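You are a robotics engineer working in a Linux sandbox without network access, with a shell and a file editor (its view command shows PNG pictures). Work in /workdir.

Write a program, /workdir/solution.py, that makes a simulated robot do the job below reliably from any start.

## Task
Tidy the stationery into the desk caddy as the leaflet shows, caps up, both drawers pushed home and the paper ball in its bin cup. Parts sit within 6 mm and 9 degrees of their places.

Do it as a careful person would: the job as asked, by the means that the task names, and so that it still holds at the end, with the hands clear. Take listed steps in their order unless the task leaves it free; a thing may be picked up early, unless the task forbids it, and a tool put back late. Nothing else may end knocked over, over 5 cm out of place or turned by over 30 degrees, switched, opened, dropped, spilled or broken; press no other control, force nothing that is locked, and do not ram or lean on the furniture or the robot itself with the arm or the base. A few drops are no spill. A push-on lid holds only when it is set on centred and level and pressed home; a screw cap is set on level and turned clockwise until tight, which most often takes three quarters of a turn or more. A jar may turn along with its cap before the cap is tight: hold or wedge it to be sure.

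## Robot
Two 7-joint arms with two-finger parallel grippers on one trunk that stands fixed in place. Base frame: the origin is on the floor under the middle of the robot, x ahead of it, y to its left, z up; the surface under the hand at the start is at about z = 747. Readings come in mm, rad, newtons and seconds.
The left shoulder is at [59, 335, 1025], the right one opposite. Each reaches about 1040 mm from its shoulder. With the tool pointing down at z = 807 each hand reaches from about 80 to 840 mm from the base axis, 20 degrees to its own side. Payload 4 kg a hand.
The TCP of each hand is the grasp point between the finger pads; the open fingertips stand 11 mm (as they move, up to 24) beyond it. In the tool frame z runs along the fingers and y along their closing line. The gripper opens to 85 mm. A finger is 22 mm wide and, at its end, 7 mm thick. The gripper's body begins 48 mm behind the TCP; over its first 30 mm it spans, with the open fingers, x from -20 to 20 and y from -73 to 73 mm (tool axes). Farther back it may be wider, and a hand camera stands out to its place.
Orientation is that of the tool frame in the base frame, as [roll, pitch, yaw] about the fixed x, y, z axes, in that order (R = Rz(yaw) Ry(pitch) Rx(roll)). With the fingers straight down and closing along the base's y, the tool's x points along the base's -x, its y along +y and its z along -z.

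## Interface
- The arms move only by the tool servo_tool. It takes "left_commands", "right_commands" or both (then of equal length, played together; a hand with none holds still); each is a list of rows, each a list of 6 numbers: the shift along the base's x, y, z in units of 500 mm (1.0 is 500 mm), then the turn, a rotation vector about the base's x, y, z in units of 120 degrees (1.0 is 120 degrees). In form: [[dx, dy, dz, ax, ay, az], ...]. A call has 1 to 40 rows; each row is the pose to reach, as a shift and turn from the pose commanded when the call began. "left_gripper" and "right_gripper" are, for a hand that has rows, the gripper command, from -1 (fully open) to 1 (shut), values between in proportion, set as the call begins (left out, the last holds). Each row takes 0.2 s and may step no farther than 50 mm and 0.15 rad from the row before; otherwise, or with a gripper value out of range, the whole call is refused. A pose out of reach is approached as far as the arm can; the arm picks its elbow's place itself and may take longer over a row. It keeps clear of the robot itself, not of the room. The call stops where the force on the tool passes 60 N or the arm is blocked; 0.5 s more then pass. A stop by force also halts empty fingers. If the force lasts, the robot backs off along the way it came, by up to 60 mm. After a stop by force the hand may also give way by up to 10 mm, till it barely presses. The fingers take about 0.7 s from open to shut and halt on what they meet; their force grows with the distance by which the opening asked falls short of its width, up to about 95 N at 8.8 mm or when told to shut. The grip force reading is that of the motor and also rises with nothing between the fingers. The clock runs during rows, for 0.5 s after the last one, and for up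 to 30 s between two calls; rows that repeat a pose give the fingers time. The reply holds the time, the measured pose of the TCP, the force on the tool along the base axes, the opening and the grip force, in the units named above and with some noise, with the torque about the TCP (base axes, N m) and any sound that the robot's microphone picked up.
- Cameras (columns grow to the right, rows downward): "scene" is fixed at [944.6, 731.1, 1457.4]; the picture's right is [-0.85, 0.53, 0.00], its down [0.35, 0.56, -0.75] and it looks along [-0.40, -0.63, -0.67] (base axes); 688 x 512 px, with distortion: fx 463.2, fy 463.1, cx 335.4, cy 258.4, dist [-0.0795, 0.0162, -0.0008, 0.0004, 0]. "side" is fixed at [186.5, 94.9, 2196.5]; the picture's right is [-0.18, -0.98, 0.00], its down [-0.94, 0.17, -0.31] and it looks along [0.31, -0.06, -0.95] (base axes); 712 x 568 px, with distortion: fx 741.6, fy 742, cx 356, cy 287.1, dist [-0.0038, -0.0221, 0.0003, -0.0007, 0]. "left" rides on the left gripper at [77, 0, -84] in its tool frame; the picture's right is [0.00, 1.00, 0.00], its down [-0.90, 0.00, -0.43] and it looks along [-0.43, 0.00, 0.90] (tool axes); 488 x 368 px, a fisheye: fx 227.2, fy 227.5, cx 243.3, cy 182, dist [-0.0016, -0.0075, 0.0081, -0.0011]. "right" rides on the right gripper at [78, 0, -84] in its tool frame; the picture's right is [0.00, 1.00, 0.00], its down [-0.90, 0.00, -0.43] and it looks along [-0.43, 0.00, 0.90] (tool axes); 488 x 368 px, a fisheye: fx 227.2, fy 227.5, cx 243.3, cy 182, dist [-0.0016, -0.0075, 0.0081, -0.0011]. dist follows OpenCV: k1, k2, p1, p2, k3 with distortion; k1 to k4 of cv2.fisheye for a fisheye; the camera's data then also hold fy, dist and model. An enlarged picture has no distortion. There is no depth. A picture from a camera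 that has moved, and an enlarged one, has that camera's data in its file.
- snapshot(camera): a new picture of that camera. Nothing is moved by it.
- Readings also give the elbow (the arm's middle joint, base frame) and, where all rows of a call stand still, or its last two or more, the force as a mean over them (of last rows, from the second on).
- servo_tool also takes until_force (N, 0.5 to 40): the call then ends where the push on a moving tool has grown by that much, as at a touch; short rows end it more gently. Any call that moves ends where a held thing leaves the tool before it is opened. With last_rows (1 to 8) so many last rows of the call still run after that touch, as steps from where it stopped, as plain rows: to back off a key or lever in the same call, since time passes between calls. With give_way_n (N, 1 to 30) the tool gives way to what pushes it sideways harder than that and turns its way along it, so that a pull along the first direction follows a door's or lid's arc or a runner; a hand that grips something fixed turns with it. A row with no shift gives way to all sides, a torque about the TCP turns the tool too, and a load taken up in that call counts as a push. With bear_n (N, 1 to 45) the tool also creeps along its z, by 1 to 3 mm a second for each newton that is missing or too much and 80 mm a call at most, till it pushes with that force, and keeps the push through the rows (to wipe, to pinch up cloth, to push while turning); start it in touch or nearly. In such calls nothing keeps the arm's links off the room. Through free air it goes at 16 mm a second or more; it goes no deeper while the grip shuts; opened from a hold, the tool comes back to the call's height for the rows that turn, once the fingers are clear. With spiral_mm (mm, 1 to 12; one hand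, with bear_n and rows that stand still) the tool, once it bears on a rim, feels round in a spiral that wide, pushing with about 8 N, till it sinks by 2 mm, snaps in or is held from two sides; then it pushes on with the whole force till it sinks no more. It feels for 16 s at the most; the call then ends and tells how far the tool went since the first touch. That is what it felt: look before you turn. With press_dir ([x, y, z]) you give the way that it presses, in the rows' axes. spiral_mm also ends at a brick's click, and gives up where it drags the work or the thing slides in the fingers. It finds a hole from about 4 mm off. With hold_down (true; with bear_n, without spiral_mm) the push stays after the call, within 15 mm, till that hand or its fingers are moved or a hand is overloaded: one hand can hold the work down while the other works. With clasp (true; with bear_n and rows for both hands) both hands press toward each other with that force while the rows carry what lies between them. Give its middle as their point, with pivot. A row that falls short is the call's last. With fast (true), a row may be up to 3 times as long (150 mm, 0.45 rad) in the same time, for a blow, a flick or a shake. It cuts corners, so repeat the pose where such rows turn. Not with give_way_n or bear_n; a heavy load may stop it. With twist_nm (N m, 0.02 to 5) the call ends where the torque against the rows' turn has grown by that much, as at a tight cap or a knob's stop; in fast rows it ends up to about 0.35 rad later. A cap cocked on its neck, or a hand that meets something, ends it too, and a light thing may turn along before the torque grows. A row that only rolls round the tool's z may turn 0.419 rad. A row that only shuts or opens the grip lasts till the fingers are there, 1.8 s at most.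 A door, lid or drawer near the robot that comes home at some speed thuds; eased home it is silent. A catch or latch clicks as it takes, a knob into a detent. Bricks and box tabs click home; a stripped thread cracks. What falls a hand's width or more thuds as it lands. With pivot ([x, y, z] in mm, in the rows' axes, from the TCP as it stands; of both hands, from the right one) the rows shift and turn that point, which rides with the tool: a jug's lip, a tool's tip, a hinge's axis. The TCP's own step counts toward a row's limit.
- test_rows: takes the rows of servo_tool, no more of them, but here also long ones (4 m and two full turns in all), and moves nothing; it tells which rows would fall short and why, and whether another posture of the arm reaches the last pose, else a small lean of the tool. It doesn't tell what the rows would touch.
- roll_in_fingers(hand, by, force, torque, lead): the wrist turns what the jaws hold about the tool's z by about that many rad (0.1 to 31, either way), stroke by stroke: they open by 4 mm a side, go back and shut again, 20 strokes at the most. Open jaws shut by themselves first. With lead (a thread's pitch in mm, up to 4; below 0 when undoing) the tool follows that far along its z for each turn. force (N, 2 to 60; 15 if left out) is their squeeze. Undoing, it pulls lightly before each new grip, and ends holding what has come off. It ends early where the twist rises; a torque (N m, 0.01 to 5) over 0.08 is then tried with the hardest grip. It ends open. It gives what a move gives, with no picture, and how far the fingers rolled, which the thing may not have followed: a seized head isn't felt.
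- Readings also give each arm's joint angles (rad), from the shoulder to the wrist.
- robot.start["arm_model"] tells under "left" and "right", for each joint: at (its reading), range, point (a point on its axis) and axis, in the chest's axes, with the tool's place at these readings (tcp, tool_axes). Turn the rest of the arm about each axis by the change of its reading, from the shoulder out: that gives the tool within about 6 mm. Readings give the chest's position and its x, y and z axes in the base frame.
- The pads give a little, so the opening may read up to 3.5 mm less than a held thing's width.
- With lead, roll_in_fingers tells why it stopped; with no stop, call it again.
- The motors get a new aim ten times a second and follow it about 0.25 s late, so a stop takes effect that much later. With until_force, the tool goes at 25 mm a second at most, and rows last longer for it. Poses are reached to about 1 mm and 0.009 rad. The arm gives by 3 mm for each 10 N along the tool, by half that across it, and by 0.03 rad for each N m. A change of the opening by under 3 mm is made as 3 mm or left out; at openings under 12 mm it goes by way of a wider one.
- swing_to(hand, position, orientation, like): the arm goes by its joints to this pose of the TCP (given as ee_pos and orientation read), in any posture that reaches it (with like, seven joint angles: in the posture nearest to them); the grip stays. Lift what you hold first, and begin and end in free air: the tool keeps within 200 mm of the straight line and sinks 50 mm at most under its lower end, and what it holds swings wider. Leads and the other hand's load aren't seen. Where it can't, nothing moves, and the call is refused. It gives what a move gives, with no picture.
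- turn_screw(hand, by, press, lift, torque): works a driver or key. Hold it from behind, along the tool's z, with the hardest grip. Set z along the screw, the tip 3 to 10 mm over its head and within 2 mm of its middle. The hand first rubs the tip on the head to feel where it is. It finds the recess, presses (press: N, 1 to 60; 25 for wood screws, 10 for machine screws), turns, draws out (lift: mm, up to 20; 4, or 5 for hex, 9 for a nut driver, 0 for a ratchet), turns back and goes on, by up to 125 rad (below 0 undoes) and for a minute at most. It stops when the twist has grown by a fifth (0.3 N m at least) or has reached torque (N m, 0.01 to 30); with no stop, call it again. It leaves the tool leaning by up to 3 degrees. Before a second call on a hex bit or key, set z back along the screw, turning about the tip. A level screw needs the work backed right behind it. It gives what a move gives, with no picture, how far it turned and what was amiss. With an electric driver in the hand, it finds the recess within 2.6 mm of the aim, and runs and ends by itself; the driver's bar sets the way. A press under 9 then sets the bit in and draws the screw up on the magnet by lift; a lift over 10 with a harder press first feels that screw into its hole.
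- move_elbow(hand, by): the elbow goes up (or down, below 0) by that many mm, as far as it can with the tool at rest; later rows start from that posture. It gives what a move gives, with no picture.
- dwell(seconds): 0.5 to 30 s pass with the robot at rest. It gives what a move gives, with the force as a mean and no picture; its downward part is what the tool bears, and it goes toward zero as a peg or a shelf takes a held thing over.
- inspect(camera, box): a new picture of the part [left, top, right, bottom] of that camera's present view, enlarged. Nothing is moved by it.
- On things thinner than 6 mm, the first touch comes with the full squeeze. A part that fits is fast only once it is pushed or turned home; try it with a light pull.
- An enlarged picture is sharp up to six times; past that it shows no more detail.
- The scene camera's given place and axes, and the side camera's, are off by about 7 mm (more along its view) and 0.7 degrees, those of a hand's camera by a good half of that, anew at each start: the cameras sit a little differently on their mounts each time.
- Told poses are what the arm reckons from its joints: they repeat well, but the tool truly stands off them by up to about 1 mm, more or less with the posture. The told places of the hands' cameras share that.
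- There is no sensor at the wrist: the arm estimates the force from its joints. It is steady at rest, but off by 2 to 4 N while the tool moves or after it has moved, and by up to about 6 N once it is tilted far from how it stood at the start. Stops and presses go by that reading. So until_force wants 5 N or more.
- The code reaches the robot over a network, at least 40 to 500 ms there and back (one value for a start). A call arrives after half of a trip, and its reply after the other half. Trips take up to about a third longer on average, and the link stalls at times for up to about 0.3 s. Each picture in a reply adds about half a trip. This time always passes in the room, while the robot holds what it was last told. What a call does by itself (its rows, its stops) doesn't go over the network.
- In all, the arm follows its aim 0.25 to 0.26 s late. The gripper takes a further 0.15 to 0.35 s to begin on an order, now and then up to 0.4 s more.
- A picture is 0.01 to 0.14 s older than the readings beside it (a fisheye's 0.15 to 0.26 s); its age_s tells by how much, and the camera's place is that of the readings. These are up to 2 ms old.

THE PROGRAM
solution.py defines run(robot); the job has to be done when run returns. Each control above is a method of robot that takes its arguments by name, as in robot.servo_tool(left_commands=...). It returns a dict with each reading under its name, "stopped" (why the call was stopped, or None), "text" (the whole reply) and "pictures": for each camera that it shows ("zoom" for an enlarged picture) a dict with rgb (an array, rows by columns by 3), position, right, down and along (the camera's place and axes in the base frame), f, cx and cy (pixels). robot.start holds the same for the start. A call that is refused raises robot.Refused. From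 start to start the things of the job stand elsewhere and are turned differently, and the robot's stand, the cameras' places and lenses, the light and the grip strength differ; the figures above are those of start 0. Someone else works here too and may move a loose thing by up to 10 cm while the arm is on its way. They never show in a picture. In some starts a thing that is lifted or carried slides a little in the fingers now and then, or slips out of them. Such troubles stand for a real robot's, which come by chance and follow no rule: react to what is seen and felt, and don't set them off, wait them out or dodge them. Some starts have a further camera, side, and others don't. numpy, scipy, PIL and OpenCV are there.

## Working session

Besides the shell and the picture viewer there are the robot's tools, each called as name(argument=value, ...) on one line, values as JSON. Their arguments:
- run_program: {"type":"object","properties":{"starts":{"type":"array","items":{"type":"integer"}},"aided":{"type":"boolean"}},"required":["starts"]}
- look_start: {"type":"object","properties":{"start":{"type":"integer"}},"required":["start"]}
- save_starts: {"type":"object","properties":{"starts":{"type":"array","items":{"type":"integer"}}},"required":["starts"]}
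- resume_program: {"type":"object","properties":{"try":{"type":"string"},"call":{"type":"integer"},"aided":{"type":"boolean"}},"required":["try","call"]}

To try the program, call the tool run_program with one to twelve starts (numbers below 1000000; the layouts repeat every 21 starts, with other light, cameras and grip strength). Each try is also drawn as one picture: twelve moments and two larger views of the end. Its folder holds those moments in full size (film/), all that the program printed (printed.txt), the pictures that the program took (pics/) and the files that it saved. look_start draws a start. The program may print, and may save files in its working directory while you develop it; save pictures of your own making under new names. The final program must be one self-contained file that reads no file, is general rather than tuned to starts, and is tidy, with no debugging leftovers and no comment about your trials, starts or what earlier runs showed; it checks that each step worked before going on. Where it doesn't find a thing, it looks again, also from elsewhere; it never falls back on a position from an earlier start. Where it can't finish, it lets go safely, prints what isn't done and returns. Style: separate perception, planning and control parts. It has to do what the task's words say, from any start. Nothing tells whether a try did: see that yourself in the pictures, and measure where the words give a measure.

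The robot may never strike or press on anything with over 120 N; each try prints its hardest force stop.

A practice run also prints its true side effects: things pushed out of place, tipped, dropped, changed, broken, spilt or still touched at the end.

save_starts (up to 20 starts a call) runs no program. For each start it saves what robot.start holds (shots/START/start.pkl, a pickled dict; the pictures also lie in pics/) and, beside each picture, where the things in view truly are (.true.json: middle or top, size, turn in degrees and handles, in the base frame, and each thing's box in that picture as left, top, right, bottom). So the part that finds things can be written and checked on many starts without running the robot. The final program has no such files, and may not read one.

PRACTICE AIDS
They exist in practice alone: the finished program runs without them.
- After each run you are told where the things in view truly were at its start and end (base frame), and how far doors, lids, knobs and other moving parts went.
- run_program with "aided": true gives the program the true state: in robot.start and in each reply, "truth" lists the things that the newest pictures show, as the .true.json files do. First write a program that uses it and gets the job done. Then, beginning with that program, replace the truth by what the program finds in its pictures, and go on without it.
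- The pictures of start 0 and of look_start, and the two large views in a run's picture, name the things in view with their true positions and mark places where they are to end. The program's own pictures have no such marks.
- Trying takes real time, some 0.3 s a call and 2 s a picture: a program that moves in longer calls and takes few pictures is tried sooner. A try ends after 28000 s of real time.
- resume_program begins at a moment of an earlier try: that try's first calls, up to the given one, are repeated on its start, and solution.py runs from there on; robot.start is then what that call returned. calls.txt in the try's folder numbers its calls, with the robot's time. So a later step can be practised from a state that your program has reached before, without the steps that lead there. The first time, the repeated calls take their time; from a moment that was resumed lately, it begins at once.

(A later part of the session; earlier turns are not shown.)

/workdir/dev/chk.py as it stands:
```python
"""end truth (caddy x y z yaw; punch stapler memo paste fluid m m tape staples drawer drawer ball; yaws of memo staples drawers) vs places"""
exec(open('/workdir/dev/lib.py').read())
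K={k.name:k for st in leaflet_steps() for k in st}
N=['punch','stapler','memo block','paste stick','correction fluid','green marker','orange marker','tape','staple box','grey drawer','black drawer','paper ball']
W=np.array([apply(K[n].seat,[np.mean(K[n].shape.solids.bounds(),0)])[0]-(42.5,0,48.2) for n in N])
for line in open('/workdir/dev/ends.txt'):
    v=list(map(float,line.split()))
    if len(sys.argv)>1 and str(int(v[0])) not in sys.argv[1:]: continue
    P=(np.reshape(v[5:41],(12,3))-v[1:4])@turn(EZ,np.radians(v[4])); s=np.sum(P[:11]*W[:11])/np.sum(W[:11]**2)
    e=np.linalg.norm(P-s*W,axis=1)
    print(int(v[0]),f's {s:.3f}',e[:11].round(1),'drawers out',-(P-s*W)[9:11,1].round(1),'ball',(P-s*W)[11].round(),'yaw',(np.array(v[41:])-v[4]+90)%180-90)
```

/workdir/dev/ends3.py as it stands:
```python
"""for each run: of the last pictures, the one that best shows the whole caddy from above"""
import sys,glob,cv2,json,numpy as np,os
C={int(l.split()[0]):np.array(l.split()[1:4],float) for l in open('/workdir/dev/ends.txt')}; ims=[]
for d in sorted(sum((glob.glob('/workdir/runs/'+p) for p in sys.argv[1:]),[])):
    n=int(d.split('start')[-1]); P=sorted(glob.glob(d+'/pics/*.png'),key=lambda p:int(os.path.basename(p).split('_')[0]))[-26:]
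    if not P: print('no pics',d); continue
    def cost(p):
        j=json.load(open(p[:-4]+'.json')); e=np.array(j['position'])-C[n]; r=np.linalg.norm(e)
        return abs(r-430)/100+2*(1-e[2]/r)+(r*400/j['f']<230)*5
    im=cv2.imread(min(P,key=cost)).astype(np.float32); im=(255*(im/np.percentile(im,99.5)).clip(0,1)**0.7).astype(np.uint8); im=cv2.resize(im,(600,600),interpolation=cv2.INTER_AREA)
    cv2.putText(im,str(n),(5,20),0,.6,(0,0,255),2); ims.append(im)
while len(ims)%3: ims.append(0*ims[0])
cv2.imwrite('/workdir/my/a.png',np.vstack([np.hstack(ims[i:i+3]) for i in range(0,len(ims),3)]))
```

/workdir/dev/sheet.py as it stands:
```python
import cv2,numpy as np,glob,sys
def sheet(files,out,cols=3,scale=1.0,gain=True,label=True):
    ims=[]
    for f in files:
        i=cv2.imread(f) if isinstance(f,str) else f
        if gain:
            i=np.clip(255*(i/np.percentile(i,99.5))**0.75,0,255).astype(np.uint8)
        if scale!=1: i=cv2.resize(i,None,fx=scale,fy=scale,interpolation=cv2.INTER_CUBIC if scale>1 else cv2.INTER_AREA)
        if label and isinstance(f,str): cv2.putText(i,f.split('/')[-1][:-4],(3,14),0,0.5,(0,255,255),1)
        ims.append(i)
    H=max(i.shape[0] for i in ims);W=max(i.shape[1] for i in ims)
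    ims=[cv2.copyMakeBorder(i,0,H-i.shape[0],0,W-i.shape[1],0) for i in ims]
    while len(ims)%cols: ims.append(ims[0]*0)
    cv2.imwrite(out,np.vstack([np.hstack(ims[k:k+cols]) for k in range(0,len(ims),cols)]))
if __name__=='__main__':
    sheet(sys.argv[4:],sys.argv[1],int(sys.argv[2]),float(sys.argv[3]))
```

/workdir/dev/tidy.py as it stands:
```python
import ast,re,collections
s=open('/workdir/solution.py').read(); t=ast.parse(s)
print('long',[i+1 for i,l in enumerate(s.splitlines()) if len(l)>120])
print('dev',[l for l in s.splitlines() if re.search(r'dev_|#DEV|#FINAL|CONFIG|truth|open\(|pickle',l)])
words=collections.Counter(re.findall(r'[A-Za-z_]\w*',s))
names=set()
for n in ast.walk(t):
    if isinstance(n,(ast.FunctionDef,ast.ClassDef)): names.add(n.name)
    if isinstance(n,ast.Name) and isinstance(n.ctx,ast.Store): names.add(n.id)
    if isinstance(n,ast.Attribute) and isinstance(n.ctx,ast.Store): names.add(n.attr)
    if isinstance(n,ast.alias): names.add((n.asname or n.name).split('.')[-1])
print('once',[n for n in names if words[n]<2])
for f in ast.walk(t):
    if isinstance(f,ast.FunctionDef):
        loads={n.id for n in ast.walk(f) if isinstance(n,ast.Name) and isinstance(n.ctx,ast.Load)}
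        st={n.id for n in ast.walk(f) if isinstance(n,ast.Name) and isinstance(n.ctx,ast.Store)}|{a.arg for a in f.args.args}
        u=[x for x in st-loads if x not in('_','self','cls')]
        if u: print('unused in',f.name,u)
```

View /workdir/my/b.png

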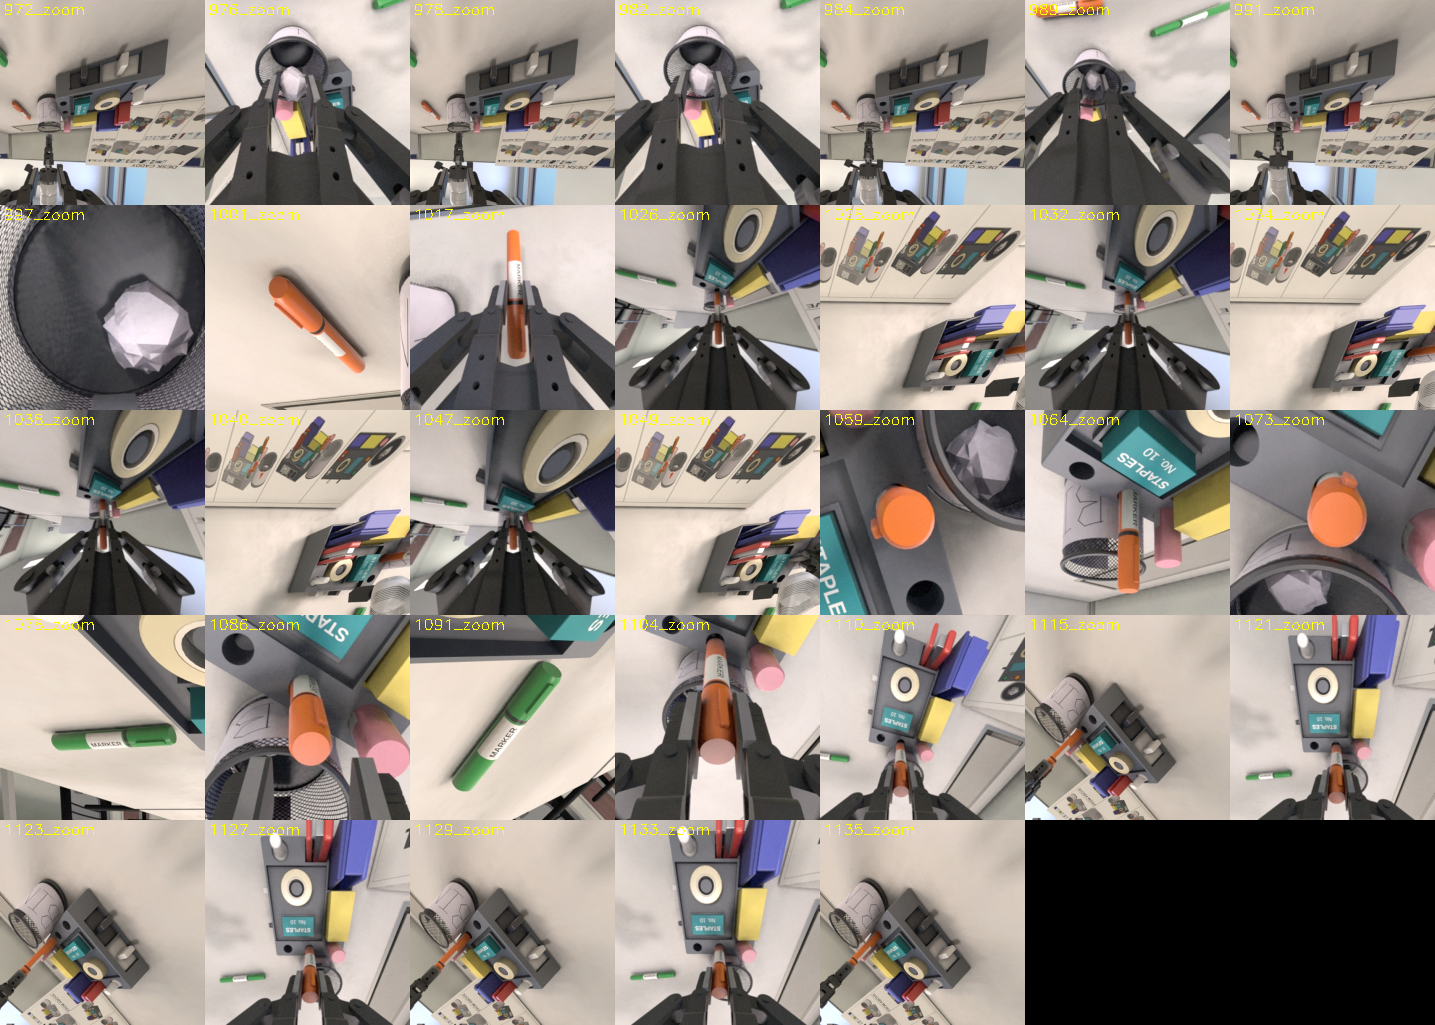

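run_program(starts=[227,228,229,230,231,232,233,234,235,236])

```text
start 227: the program ran to its end; ended at 1782 s after 1180 calls; force stops 0; side effects: none; picture: runs/059_start227/film.png
truly, at the start (base frame, mm): desk caddy middle [749.0, -211.0, 796.0], turned -101.0 degrees; pocket punch middle [848.0, 262.0, 765.0], turned -66.0 degrees; pocket stapler middle [672.0, 271.0, 762.0], turned -133.0 degrees; memo block middle [613.0, -167.0, 784.0], turned -69.0 degrees; paste stick middle [743.0, -419.0, 795.0], turned 6.0 degrees; correction fluid middle [536.0, -170.0, 783.0], turned -165.0 degrees; board marker middle [691.0, -478.0, 757.0], turned -95.0 degrees; board marker middle [554.0, -526.0, 757.0], turned 61.0 degrees; sticky tape middle [787.0, -14.0, 755.0], turned -86.0 degrees; staple box middle [647.0, -63.0, 757.0], turned -52.0 degrees; clip drawer middle [658.0, 53.0, 764.0], turned -30.0 degrees; clip drawer middle [872.0, -360.0, 764.0], turned 4.0 degrees; paper ball middle [662.0, -396.0, 763.0], turned -59.0 degrees
truly, at the end (base frame, mm): desk caddy middle [749.0, -211.0, 796.0], turned -101.0 degrees; pocket punch middle [814.0, -122.0, 803.0], turned 127.0 degrees; pocket stapler middle [779.0, -99.0, 800.0], turned 127.0 degrees; memo block middle [800.0, -193.0, 790.0], turned 79.0 degrees; paste stick middle [790.0, -248.0, 800.0], turned 55.0 degrees; correction fluid middle [728.0, -88.0, 789.0], turned 125.0 degrees; board marker middle [698.0, -234.0, 817.0], turned -90.0 degrees; board marker middle [742.0, -241.0, 817.0], turned -150.0 degrees; sticky tape middle [741.0, -138.0, 799.0], turned -136.0 degrees; staple box middle [731.0, -195.0, 801.0], turned 80.0 degrees; clip drawer middle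 [734.0, -135.0, 770.0], turned -101.0 degrees; clip drawer middle [723.0, -193.0, 770.0], turned -101.0 degrees; paper ball middle [758.0, -324.0, 767.0], turned 61.0 degrees
truly, parts that move: end desk cable flap turns from 0 (shut) to 95 (open) degrees: -0 at the start, -0 to -0 on the way, -0 at the end
Setback: the punch slipped out of the fingers
All parts are in the caddy.

start 228: the program ran to its end; ended at 1470 s after 1019 calls; force stops 0; side effects: none; picture: runs/059_start228/film.png
truly, at the start (base frame, mm): desk caddy middle [771.0, -93.0, 803.0], turned 7.0 degrees; pocket punch middle [428.0, 228.0, 771.0], turned -170.0 degrees; pocket stapler middle [687.0, 261.0, 768.0], turned -60.0 degrees; memo block middle [720.0, -253.0, 790.0], turned 122.0 degrees; paste stick middle [640.0, -457.0, 801.0], turned -133.0 degrees; correction fluid middle [567.0, 153.0, 790.0], turned -74.0 degrees; board marker middle [556.0, -310.0, 762.0], turned -94.0 degrees; board marker middle [646.0, -394.0, 762.0], turned 100.0 degrees; sticky tape middle [396.0, 398.0, 761.0], turned 162.0 degrees; staple box middle [668.0, 135.0, 763.0], turned -84.0 degrees; clip drawer middle [454.0, -17.0, 770.0], turned -67.0 degrees; clip drawer middle [531.0, -135.0, 770.0], turned -180.0 degrees; paper ball middle [520.0, -238.0, 769.0], turned -59.0 degrees
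truly, at the end (base frame, mm): desk caddy middle [771.0, -93.0, 803.0], turned 7.0 degrees; pocket punch middle [664.0, -58.0, 811.0], turned 7.0 degrees; pocket stapler middle [651.0, -99.0, 807.0], turned 7.0 degrees; memo block middle [736.0, -48.0, 797.0], turned -172.0 degrees; paste stick middle [795.0, -40.0, 808.0], turned -76.0 degrees; correction fluid middle [658.0, -153.0, 796.0], turned -62.0 degrees; board marker middle [808.0, -133.0, 825.0], turned -86.0 degrees; board marker middle [803.0, -88.0, 825.0], turned -87.0 degrees; sticky tape middle [702.0, -124.0, 807.0], turned 80.0 degrees; staple box middle [761.0, -116.0, 809.0], turned 8.0 degrees; clip drawer middle [701.0, -133.0, 777.0], turned 8.0 degrees; clip drawer middle [762.0, -125.0, 777.0], turned 8.0 degrees; paper ball middle [868.0, -64.0, 774.0], turned -121.0 degrees
truly, parts that move: end desk cable flap turns from 0 (shut) to 95 (open) degrees: -0 at the start, -0 to -0 on the way, -0 at the end
All parts are in the caddy.

start 229: the program ran to its end; ended at 2220 s after 1208 calls; force stops 0; side effects: none; picture: runs/059_start229/film.png
truly, at the start (base frame, mm): desk caddy middle [720.0, -168.0, 806.0], turned -128.0 degrees; pocket punch middle [433.0, 289.0, 775.0], turned 150.0 degrees; pocket stapler middle [763.0, 258.0, 772.0], turned -98.0 degrees; memo block middle [482.0, -468.0, 794.0], turned 19.0 degrees; paste stick middle [659.0, -410.0, 805.0], turned 52.0 degrees; correction fluid middle [722.0, 399.0, 794.0], turned -2.0 degrees; board marker middle [444.0, -325.0, 767.0], turned -93.0 degrees; board marker middle [453.0, -385.0, 767.0], turned 75.0 degrees; sticky tape middle [646.0, 91.0, 766.0], turned -64.0 degrees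; staple box middle [595.0, 364.0, 768.0], turned -131.0 degrees; clip drawer middle [598.0, 191.0, 775.0], turned -113.0 degrees; clip drawer middle [460.0, -202.0, 775.0], turned 1.0 degrees; paper ball middle [541.0, -194.0, 774.0], turned -90.0 degrees
truly, at the end (base frame, mm): desk caddy middle [720.0, -168.0, 806.0], turned -128.0 degrees; pocket punch middle [819.0, -121.0, 813.0], turned 111.0 degrees; pocket stapler middle [799.0, -83.0, 811.0], turned 111.0 degrees; memo block middle [775.0, -175.0, 800.0], turned -128.0 degrees; paste stick middle [739.0, -220.0, 811.0], turned 116.0 degrees; correction fluid middle [758.0, -51.0, 800.0], turned -47.0 degrees; board marker middle [666.0, -165.0, 827.0], turned -147.0 degrees; board marker middle [701.0, -193.0, 827.0], turned -148.0 degrees; sticky tape middle [747.0, -101.0, 810.0], turned -84.0 degrees; staple box middle [712.0, -146.0, 812.0], turned -128.0 degrees; clip drawer middle [742.0, -94.0, 781.0], turned -128.0 degrees; clip drawer middle [705.0, -142.0, 781.0], turned -128.0 degrees; paper ball middle [660.0, -251.0, 778.0], turned -100.0 degrees
truly, parts that move: end desk cable flap turns from 0 (shut) to 95 (open) degrees: -0 at the start, -0 to -0 on the way, -0 at the end
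Setback: the grey drawer slipped out of the fingers
Setback: the punch slipped out of the fingers
Setback: the stapler slipped out of the fingers
Setback: the stapler slipped out of the fingers
All parts are in the caddy.

start 230: the program ran to its end; ended at 1783 s after 1180 calls; force stops 0; side effects: none; picture: runs/059_start230/film.png
truly, at the start (base frame, mm): desk caddy middle [792.0, -90.0, 804.0], turned 168.0 degrees; pocket punch middle [612.0, 294.0, 772.0], turned 93.0 degrees; pocket stapler middle [706.0, 408.0, 769.0], turned -106.0 degrees; memo block middle [744.0, -352.0, 791.0], turned 110.0 degrees; paste stick middle [647.0, -254.0, 802.0], turned 123.0 degrees; correction fluid middle [608.0, 188.0, 791.0], turned -56.0 degrees; board marker middle [459.0, -283.0, 764.0], turned -83.0 degrees; board marker middle [599.0, -374.0, 764.0], turned 117.0 degrees; sticky tape middle [535.0, 437.0, 762.0], turned -115.0 degrees; staple box middle [705.0, 296.0, 764.0], turned -105.0 degrees; clip drawer middle [705.0, 115.0, 772.0], turned -52.0 degrees; clip drawer middle [531.0, -42.0, 772.0], turned -121.0 degrees; paper ball middle [520.0, -159.0, 771.0], turned -107.0 degrees
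truly, at the end (base frame, mm): desk caddy middle [662.0, -166.0, 803.0], turned -164.0 degrees; pocket punch middle [769.0, -183.0, 810.0], turned 65.0 degrees; pocket stapler middle [776.0, -141.0, 808.0], turned 65.0 degrees; memo block middle [701.0, -203.0, 797.0], turned -163.0 degrees; paste stick middle [647.0, -219.0, 808.0], turned -130.0 degrees; correction fluid middle [761.0, -93.0, 797.0], turned -46.0 degrees; board marker middle [618.0, -132.0, 824.0], turned -153.0 degrees; board marker middle [631.0, -174.0, 824.0], turned -153.0 degrees; sticky tape middle [723.0, -126.0, 807.0], turned 160.0 degrees; staple box middle [667.0, -141.0, 809.0], turned -164.0 degrees; clip drawer middle [722.0, -118.0, 778.0], turned -164.0 degrees; clip drawer middle [666.0, -134.0, 778.0], turned -164.0 degrees; paper ball middle [599.0, -218.0, 774.0], turned 134.0 degrees
truly, parts that move: end desk cable flap turns from 0 (shut) to 95 (open) degrees: -0 at the start, -0 to -0 on the way, -0 at the end
Setback: the grey drawer isn't where it was
Setback: the paper ball isn't where it was
All parts are in the caddy.

start 231: the program ran to its end; ended at 1761 s after 1184 calls; force stops 0; side effects: none; picture: runs/059_start231/film.png
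truly, at the start (base frame, mm): desk caddy middle [715.0, -39.0, 794.0], turned -82.0 degrees; pocket punch middle [471.0, 182.0, 764.0], turned -16.0 degrees; pocket stapler middle [440.0, 316.0, 761.0], turned 23.0 degrees; memo block middle [831.0, 6.0, 782.0], turned -30.0 degrees; paste stick middle [737.0, -209.0, 793.0], turned -130.0 degrees; correction fluid middle [587.0, 103.0, 782.0], turned -170.0 degrees; board marker middle [554.0, -330.0, 756.0], turned -68.0 degrees; board marker middle [591.0, -395.0, 756.0], turned 109.0 degrees; sticky tape middle [514.0, 67.0, 755.0], turned 173.0 degrees; staple box middle [640.0, 423.0, 757.0], turned -152.0 degrees; clip drawer middle [684.0, 238.0, 764.0], turned 42.0 degrees; clip drawer middle [519.0, -55.0, 764.0], turned -141.0 degrees; paper ball middle [671.0, -244.0, 763.0], turned -83.0 degrees; desk caddy leaflet middle [850.0, 360.0, 884.0], turned -79.0 degrees
truly, at the end (base frame, mm): desk caddy middle [716.0, -41.0, 794.0], turned -81.0 degrees; pocket punch middle [746.0, 59.0, 801.0], turned 156.0 degrees; pocket stapler middle [706.0, 71.0, 798.0], turned 156.0 degrees; memo block middle [757.0, -7.0, 788.0], turned -81.0 degrees; paste stick middle [765.0, -61.0, 798.0], turned -78.0 degrees; correction fluid middle [657.0, 63.0, 788.0], turned -95.0 degrees; board marker middle [678.0, -78.0, 814.0], turned -69.0 degrees; board marker middle [719.0, -70.0, 814.0], turned -130.0 degrees; sticky tape middle [684.0, 23.0, 797.0], turned 76.0 degrees; staple box middle [694.0, -31.0, 799.0], turned 99.0 degrees; clip drawer middle [677.0, 23.0, 769.0], turned -81.0 degrees; clip drawer middle [686.0, -33.0, 769.0], turned -81.0 degrees; paper ball middle [748.0, -128.0, 766.0], turned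 -69.0 degrees
truly, parts that move: end desk cable flap turns from 0 (shut) to 95 (open) degrees: 9.4 at the start, 9.4 to 9.4 on the way, 9.4 at the end
Setback: the stapler slipped out of the fingers
All parts are in the caddy.

start 232: the program ran to its end; ended at 1601 s after 1050 calls; force stops 0; side effects: none; picture: runs/059_start232/film.png
truly, at the start (base frame, mm): desk caddy middle [663.0, -71.0, 806.0], turned -89.0 degrees; pocket punch middle [674.0, 167.0, 774.0], turned 106.0 degrees; pocket stapler middle [562.0, 412.0, 771.0], turned -72.0 degrees; memo block middle [726.0, -389.0, 794.0], turned -2.0 degrees; paste stick middle [470.0, -203.0, 805.0], turned -156.0 degrees; correction fluid middle [577.0, 237.0, 793.0], turned 6.0 degrees; board marker middle [626.0, -331.0, 766.0], turned -93.0 degrees; board marker middle [607.0, -429.0, 766.0], turned 90.0 degrees; sticky tape middle [547.0, 122.0, 764.0], turned 3.0 degrees; staple box middle [751.0, 308.0, 766.0], turned 38.0 degrees; clip drawer middle [400.0, 43.0, 774.0], turned -179.0 degrees; clip drawer middle [793.0, -86.0, 774.0], turned 1.0 degrees; paper ball middle [559.0, -262.0, 773.0], turned -76.0 degrees
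truly, at the end (base frame, mm): desk caddy middle [663.0, -71.0, 806.0], turned -89.0 degrees; pocket punch middle [709.0, 32.0, 814.0], turned 169.0 degrees; pocket stapler middle [669.0, 48.0, 811.0], turned 169.0 degrees; memo block middle [710.0, -41.0, 800.0], turned 91.0 degrees; paste stick middle [711.0, -99.0, 811.0], turned -51.0 degrees; correction fluid middle [616.0, 47.0, 799.0], turned 146.0 degrees; board marker middle [617.0, -104.0, 827.0], turned -77.0 degrees; board marker middle [663.0, -102.0, 827.0], turned -153.0 degrees; sticky tape middle [639.0, 0.0, 810.0], turned -6.0 degrees; staple box middle [641.0, -59.0, 812.0], turned -89.0 degrees; clip drawer middle [631.0, 3.0, 780.0], turned -88.0 degrees; clip drawer middle [633.0, -59.0, 780.0], turned -89.0 degrees; paper ball middle [679.0, -183.0, 776.0], turned -147.0 degrees
truly, parts that move: end desk cable flap turns from 0 (shut) to 95 (open) degrees: -0 at the start, -0 to -0 on the way, -0 at the end
Setback: the stapler slipped out of the fingers
All parts are in the caddy.

start 233: the program ran to its end; ended at 1550 s after 1016 calls; force stops 0; side effects: none; picture: runs/059_start233/film.png
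truly, at the start (base frame, mm): desk caddy middle [753.0, -181.0, 795.0], turned -103.0 degrees; pocket punch middle [628.0, 209.0, 764.0], turned -156.0 degrees; pocket stapler middle [584.0, 365.0, 761.0], turned 3.0 degrees; memo block middle [716.0, -446.0, 783.0], turned 165.0 degrees; paste stick middle [672.0, -510.0, 794.0], turned 72.0 degrees; correction fluid middle [643.0, -81.0, 783.0], turned 139.0 degrees; board marker middle [480.0, -284.0, 756.0], turned -121.0 degrees; board marker middle [458.0, -448.0, 756.0], turned 67.0 degrees; sticky tape middle [821.0, 99.0, 754.0], turned 161.0 degrees; staple box middle [778.0, 325.0, 756.0], turned 155.0 degrees; clip drawer middle [513.0, 71.0, 764.0], turned -11.0 degrees; clip drawer middle [478.0, -146.0, 764.0], turned -89.0 degrees; paper ball middle [653.0, -360.0, 763.0], turned -135.0 degrees
truly, at the end (base frame, mm): desk caddy middle [752.0, -181.0, 795.0], turned -103.0 degrees; pocket punch middle [821.0, -93.0, 803.0], turned 114.0 degrees; pocket stapler middle [787.0, -69.0, 800.0], turned 114.0 degrees; memo block middle [805.0, -165.0, 789.0], turned -102.0 degrees; paste stick middle [793.0, -221.0, 800.0], turned 155.0 degrees; correction fluid middle [736.0, -57.0, 789.0], turned 162.0 degrees; board marker middle [700.0, -202.0, 817.0], turned -91.0 degrees; board marker middle [744.0, -212.0, 817.0], turned -151.0 degrees; sticky tape middle [747.0, -107.0, 799.0], turned 71.0 degrees; staple box middle [734.0, -165.0, 801.0], turned 77.0 degrees; clip drawer middle [740.0, -103.0, 770.0], turned -102.0 degrees; clip drawer middle [726.0, -162.0, 770.0], turned -104.0 degrees; paper ball middle [749.0, -268.0, 767.0], turned -109.0 degrees
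truly, parts that move: end desk cable flap turns from 0 (shut) to 95 (open) degrees: 11.8 at the start, 11.8 to 11.8 on the way, 11.8 at the end
All parts are in the caddy.

start 234: the program ran to its end; ended at 1395 s after 1002 calls; force stops 0; side effects: none; picture: runs/059_start234/film.png
truly, at the start (base frame, mm): desk caddy middle [705.0, -52.0, 791.0], turned -98.0 degrees; pocket punch middle [717.0, 239.0, 759.0], turned 12.0 degrees; pocket stapler middle [646.0, 425.0, 756.0], turned 158.0 degrees; memo block middle [717.0, -343.0, 779.0], turned -114.0 degrees; paste stick middle [762.0, -264.0, 790.0], turned 64.0 degrees; correction fluid middle [872.0, -24.0, 778.0], turned -55.0 degrees; board marker middle [560.0, -331.0, 751.0], turned -95.0 degrees; board marker middle [621.0, -423.0, 751.0], turned 68.0 degrees; sticky tape middle [598.0, 153.0, 749.0], turned 65.0 degrees; staple box middle [526.0, 417.0, 751.0], turned 10.0 degrees; clip drawer middle [517.0, 17.0, 759.0], turned -19.0 degrees; clip drawer middle [530.0, -143.0, 759.0], turned -106.0 degrees; paper ball middle [521.0, -237.0, 758.0], turned -131.0 degrees
truly, at the end (base frame, mm): desk caddy middle [705.0, -52.0, 791.0], turned -98.0 degrees; pocket punch middle [768.0, 41.0, 798.0], turned 158.0 degrees; pocket stapler middle [732.0, 65.0, 795.0], turned 158.0 degrees; memo block middle [758.0, -31.0, 785.0], turned -98.0 degrees; paste stick middle [749.0, -89.0, 795.0], turned 111.0 degrees; correction fluid middle [678.0, 73.0, 784.0], turned -39.0 degrees; board marker middle [654.0, -77.0, 812.0], turned -87.0 degrees; board marker middle [699.0, -83.0, 812.0], turned -131.0 degrees; sticky tape middle [694.0, 23.0, 794.0], turned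 -5.0 degrees; staple box middle [685.0, -35.0, 796.0], turned -98.0 degrees; clip drawer middle [686.0, 26.0, 765.0], turned -98.0 degrees; clip drawer middle [677.0, -35.0, 765.0], turned -99.0 degrees; paper ball middle [722.0, -168.0, 764.0], turned -168.0 degrees
truly, parts that move: end desk cable flap turns from 0 (shut) to 95 (open) degrees: 9.5 at the start, 9.5 to 9.5 on the way, 9.5 at the end
All parts are in the caddy.

start 235: the program ran to its end; ended at 1998 s after 1082 calls; force stops 0; side effects: none; picture: runs/059_start235/film.png
truly, at the start (base frame, mm): desk caddy middle [705.0, -232.0, 798.0], turned -105.0 degrees; pocket punch middle [513.0, -242.0, 767.0], turned 30.0 degrees; pocket stapler middle [663.0, 41.0, 764.0], turned -154.0 degrees; memo block middle [662.0, -542.0, 786.0], turned 80.0 degrees; paste stick middle [549.0, -406.0, 796.0], turned -88.0 degrees; correction fluid middle [751.0, -418.0, 785.0], turned -14.0 degrees; board marker middle [467.0, -485.0, 759.0], turned -104.0 degrees; board marker middle [581.0, -606.0, 759.0], turned 72.0 degrees; sticky tape middle [837.0, 145.0, 757.0], turned -1.0 degrees; staple box middle [768.0, 59.0, 759.0], turned 111.0 degrees; clip drawer middle [569.0, -136.0, 767.0], turned 87.0 degrees; clip drawer middle [488.0, -377.0, 767.0], turned 172.0 degrees; paper ball middle [637.0, -416.0, 766.0], turned -78.0 degrees
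truly, at the end (base frame, mm): desk caddy middle [706.0, -232.0, 798.0], turned -105.0 degrees; pocket punch middle [776.0, -151.0, 805.0], turned 145.0 degrees; pocket stapler middle [745.0, -124.0, 802.0], turned 145.0 degrees; memo block middle [758.0, -218.0, 792.0], turned -105.0 degrees; paste stick middle [744.0, -272.0, 802.0], turned -127.0 degrees; correction fluid middle [695.0, -110.0, 791.0], turned -7.0 degrees; board marker middle [654.0, -250.0, 818.0], turned -94.0 degrees; board marker middle [699.0, -262.0, 818.0], turned 176.0 degrees; sticky tape middle [703.0, -160.0, 801.0], turned -61.0 degrees; staple box middle [688.0, -215.0, 803.0], turned 75.0 degrees; clip drawer middle [697.0, -157.0, 772.0], turned -105.0 degrees; clip drawer middle [681.0, -213.0, 772.0], turned -106.0 degrees; paper ball middle [707.0, -340.0, 770.0], turned 65.0 degrees
truly, parts that move: end desk cable flap turns from 0 (shut) to 95 (open) degrees: -0 at the start, -0 to -0 on the way, -0 at the end
All parts are in the caddy.

start 236: the program ran to its end; ended at 1597 s after 1086 calls; force stops 0; side effects: none; picture: runs/059_start236/film.png
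truly, at the start (base frame, mm): desk caddy middle [717.0, -254.0, 803.0], turned 7.0 degrees; pocket punch middle [532.0, 214.0, 771.0], turned 115.0 degrees; pocket stapler middle [768.0, 295.0, 768.0], turned -160.0 degrees; memo block middle [776.0, -593.0, 791.0], turned -44.0 degrees; paste stick middle [707.0, -399.0, 801.0], turned -91.0 degrees; correction fluid middle [798.0, -40.0, 790.0], turned 67.0 degrees; board marker middle [454.0, -406.0, 763.0], turned -121.0 degrees; board marker middle [527.0, -570.0, 763.0], turned 79.0 degrees; sticky tape middle [621.0, 82.0, 761.0], turned 14.0 degrees; staple box middle [667.0, 159.0, 763.0], turned -158.0 degrees; clip drawer middle [678.0, -59.0, 771.0], turned 48.0 degrees; clip drawer middle [522.0, -57.0, 771.0], turned -11.0 degrees; paper ball middle [655.0, -394.0, 770.0], turned -103.0 degrees
truly, at the end (base frame, mm): desk caddy middle [716.0, -253.0, 803.0], turned 6.0 degrees; pocket punch middle [612.0, -217.0, 810.0], turned -126.0 degrees; pocket stapler middle [600.0, -257.0, 807.0], turned -126.0 degrees; memo block middle [684.0, -209.0, 796.0], turned 7.0 degrees; paste stick middle [740.0, -203.0, 807.0], turned -74.0 degrees; correction fluid middle [605.0, -310.0, 796.0], turned 95.0 degrees; board marker middle [753.0, -294.0, 824.0], turned -87.0 degrees; board marker middle [748.0, -249.0, 824.0], turned -88.0 degrees; sticky tape middle [649.0, -282.0, 806.0], turned -14.0 degrees; staple box middle [707.0, -275.0, 808.0], turned -173.0 degrees; clip drawer middle [648.0, -290.0, 777.0], turned 6.0 degrees; clip drawer middle [708.0, -284.0, 777.0], turned 6.0 degrees; paper ball middle [826.0, -215.0, 775.0], turned -42.0 degrees
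truly, parts that move: end desk cable flap turns from 0 (shut) to 95 (open) degrees: -0 at the start, -0 to -0 on the way, -0 at the end
All parts are in the caddy.
```

```bash
cd /workdir && cat >> dev/ends.txt <<'EOF'
227 749 -211 796 -101 814 -122 803 779 -99 800 800 -193 790 790 -248 800 728 -88 789 698 -234 817 742 -241 817 741 -138 799 731 -195 801 734 -135 770 723 -193 770 758 -324 767 79 80 -101 -101
228 771 -93 803 7 664 -58 811 651 -99 807 736 -48 797 795 -40 808 658 -153 796 808 -133 825 803 -88 825 702 -124 807 761 -116 809 701 -133 777 762 -125 777 868 -64 774 -172 8 8 8
229 720 -168 806 -128 819 -121 813 799 -83 811 775 -175 800 739 -220 811 758 -51 800 666 -165 827 701 -193 827 747 -101 810 712 -146 812 742 -94 781 705 -142 781 660 -251 778 -128 -128 -128 -128
230 662 -166 803 -164 769 -183 810 776 -141 808 701 -203 797 647 -219 808 761 -93 797 618 -132 824 631 -174 824 723 -126 807 667 -141 809 722 -118 778 666 -134 778 599 -218 774 -163 -164 -164 -164
231 716 -41 794 -81 746 59 801 706 71 798 757 -7 788 765 -61 798 657 63 788 678 -78 814 719 -70 814 684 23 797 694 -31 799 677 23 769 686 -33 769 748 -128 766 -81 99 -81 -81
232 663 -71 806 -89 709 32 814 669 48 811 710 -41 800 711 -99 811 616 47 799 617 -104 827 663 -102 827 639 0 810 641 -59 812 631 3 780 633 -59 780 679 -183 776 91 -89 -88 -89
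233 752 -181 795 -103 821 -93 803 787 -69 800 805 -165 789 793 -221 800 736 -57 789 700 -202 817 744 -212 817 747 -107 799 734 -165 801 740 -103 770 726 -162 770 749 -268 767 -102 77 -102 -104
234 705 -52 791 -98 768 41 798 732 65 795 758 -31 785 749 -89 795 678 73 784 654 -77 812 699 -83 812 694 23 794 685 -35 796 686 26 765 677 -35 765 722 -168 764 -98 -98 -98 -99
235 706 -232 798 -105 776 -151 805 745 -124 802 758 -218 792 744 -272 802 695 -110 791 654 -250 818 699 -262 818 703 -160 801 688 -215 803 697 -157 772 681 -213 772 707 -340 770 -105 75 -105 -106
236 716 -253 803 6 612 -217 810 600 -257 807 684 -209 796 740 -203 807 605 -310 796 753 -294 824 748 -249 824 649 -282 806 707 -275 808 648 -290 777 708 -284 777 826 -215 775 7 -173 6 6
EOF
OMP_NUM_THREADS=1 python3 dev/chk.py $(seq 227 236); OMP_NUM_THREADS=1 python3 dev/ends3.py '059_*'; python3 -c "
import cv2; a=cv2.imread('my/a.png'); cv2.imwrite('my/a.png',cv2.resize(a,None,fx=.75,fy=.75,interpolation=cv2.INTER_AREA))"; cmp solution.py keep/final_057.py && python3 dev/tidy.py; grep -n -E "open\(|pickle|imwrite|dev_|truth" solution.py | head; grep -n -E "^(import|from)" solution.py
```

```text
227 s 1.001 [1.1 1.3 1.  0.8 1.1 1.8 1.3 0.9 0.6 1.  0.7] drawers out [0.3 0. ] ball [19. 11. -1.] yaw [0. 1. 0. 0.]
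228 s 1.031 [0.9 0.9 0.4 1.4 1.5 1.3 1.1 0.9 0.7 1.4 0.9] drawers out [1.4 0.9] ball [ 7. -3.  0.] yaw [1. 1. 1. 1.]
229 s 0.994 [2.4 1.3 0.9 1.  0.9 0.7 0.5 1.2 1.3 0.5 1.7] drawers out [-0.5 -0.9] ball [ 13. -15.   0.] yaw [0. 0. 0. 0.]
230 s 0.995 [1.4 1.6 0.9 0.7 0.8 2.  1.1 1.  2.2 1.3 0.9] drawers out [0.8 0.9] ball [-15.  13.  -1.] yaw [1. 0. 0. 0.]
231 s 0.963 [1.5 0.9 0.6 0.6 0.7 1.1 2.  1.5 1.  1.  0.9] drawers out [0.7 0.5] ball [ 4. -1. -1.] yaw [0. 0. 0. 0.]
232 s 1.024 [0.9 1.  0.9 0.8 1.  1.6 1.4 1.5 1.  1.2 0.6] drawers out [1.1 0.2] ball [20. -6. -1.] yaw [0. 0. 1. 0.]
233 s 1.013 [0.9 0.9 1.  1.5 1.  1.5 1.  0.7 1.5 0.6 0.7] drawers out [-0.   0.3] ball [-6. -3.  1.] yaw [ 1.  0.  1. -1.]
234 s 1.031 [1.8 1.6 1.2 1.5 0.3 1.9 2.  0.6 1.1 0.2 0.4] drawers out [-0.1  0.3] ball [20. 13.  2.] yaw [ 0.  0.  0. -1.]
235 s 0.985 [1.4 1.2 0.7 1.2 0.7 2.4 1.3 1.  1.4 1.6 1.5] drawers out [-0.4  0.6] ball [16. 10. -0.] yaw [ 0.  0.  0. -1.]
236 s 1.001 [1.1 1.2 1.5 1.  2.1 1.2 1.  1.2 1.5 1.3 2. ] drawers out [0.7 1.1] ball [23.  7.  0.] yaw [1. 1. 0. 0.]
long []
dev []
once []
2:import itertools
3:from contextlib import contextmanager, suppress
4:from dataclasses import dataclass, field
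5:from functools import cached_property
7:import cv2
8:import numpy as np
9:from scipy import ndimage
10:from scipy.sparse.csgraph import dijkstra
11:from scipy.spatial.transform import Rotation
```

View /workdir/my/a.png

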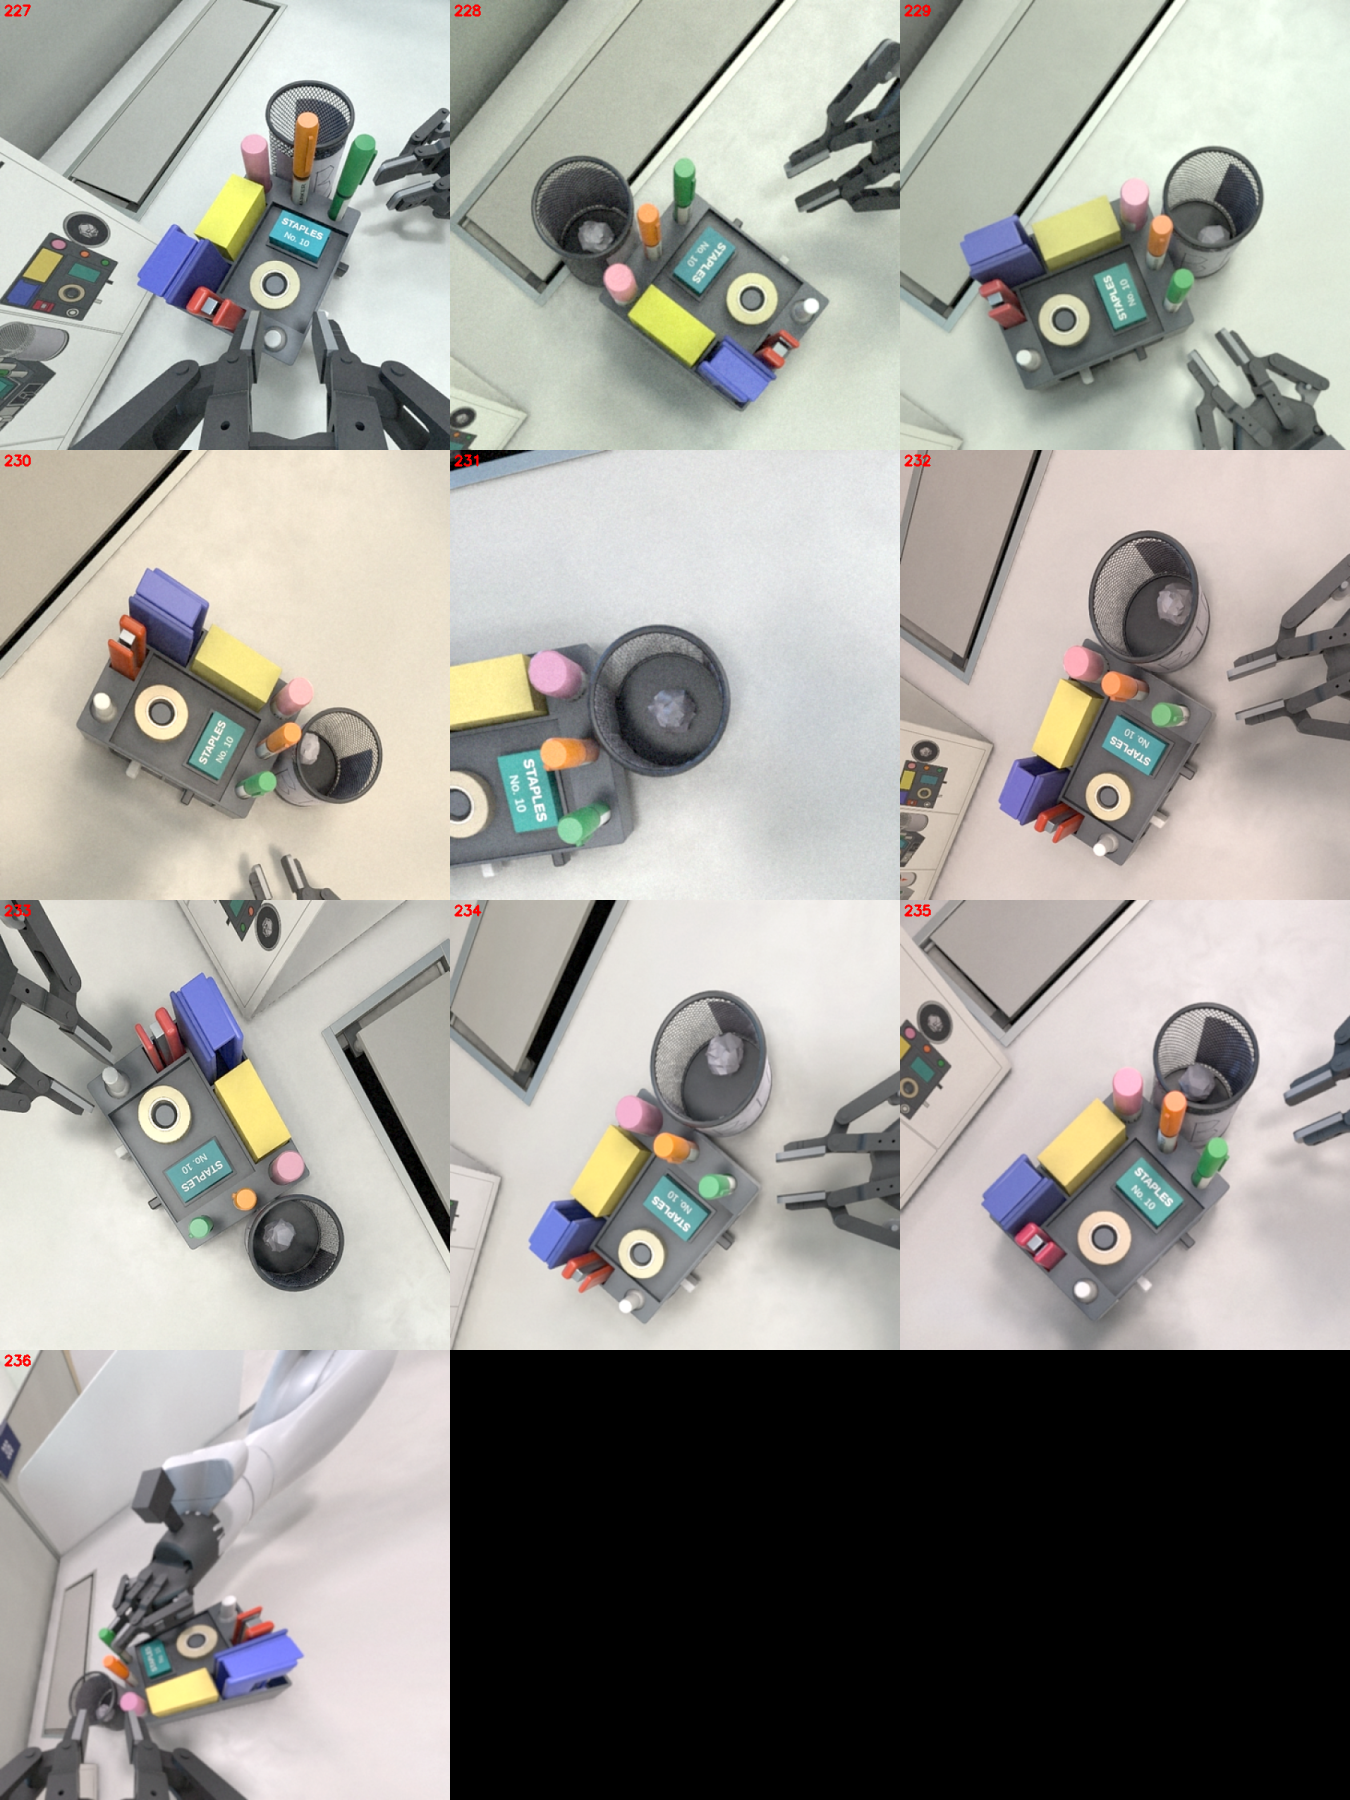

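```bash
cd /workdir && cmp solution.py keep/final_057.py && echo same && ls runs | tail -30 && ls runs/059_start231 && ls runs/059_start231/pics | grep png | sort -n | tail -20 && tail -40 runs/059_start231/printed.txt
```

```text
same
053_start210
053_start211
053_start212
053_start213
053_start214
053_start215
054_start215
055_start215
056_start215
057_start216
057_start217
057_start218
057_start219
057_start220
058_start221
058_start222
058_start223
058_start224
058_start225
058_start226
059_start227
059_start228
059_start229
059_start230
059_start231
059_start232
059_start233
059_start234
059_start235
059_start236
calls.txt
film
film.png
pics
printed.txt
solution.py
1195_zoom.png
1198_zoom.png
1199_zoom.png
1202_zoom.png
1203_zoom.png
1204_zoom.png
1205_zoom.png
1206_zoom.png
1211_zoom.png
1212_zoom.png
1217_zoom.png
1225_zoom.png
1226_zoom.png
1227_zoom.png
1228_zoom.png
1231_zoom.png
1234_zoom.png
1237_zoom.png
1241_zoom.png
1244_zoom.png
Setback: the stapler slipped out of the fingers
All parts are in the caddy.
```

```bash
cd /workdir && python3 dev/sheet.py my/b.png 5 0.5 $(ls runs/059_start231/pics | grep png | sort -n | tail -20 | sed 's#^#runs/059_start231/pics/#'); ls runs/059_start231/film
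```

```text
00_0s.png
01_52s.png
02_101s.png
03_192s.png
04_301s.png
05_415s.png
06_639s.png
07_830s.png
08_1024s.png
09_1261s.png
10_1475s.png
11_1761s.png
```

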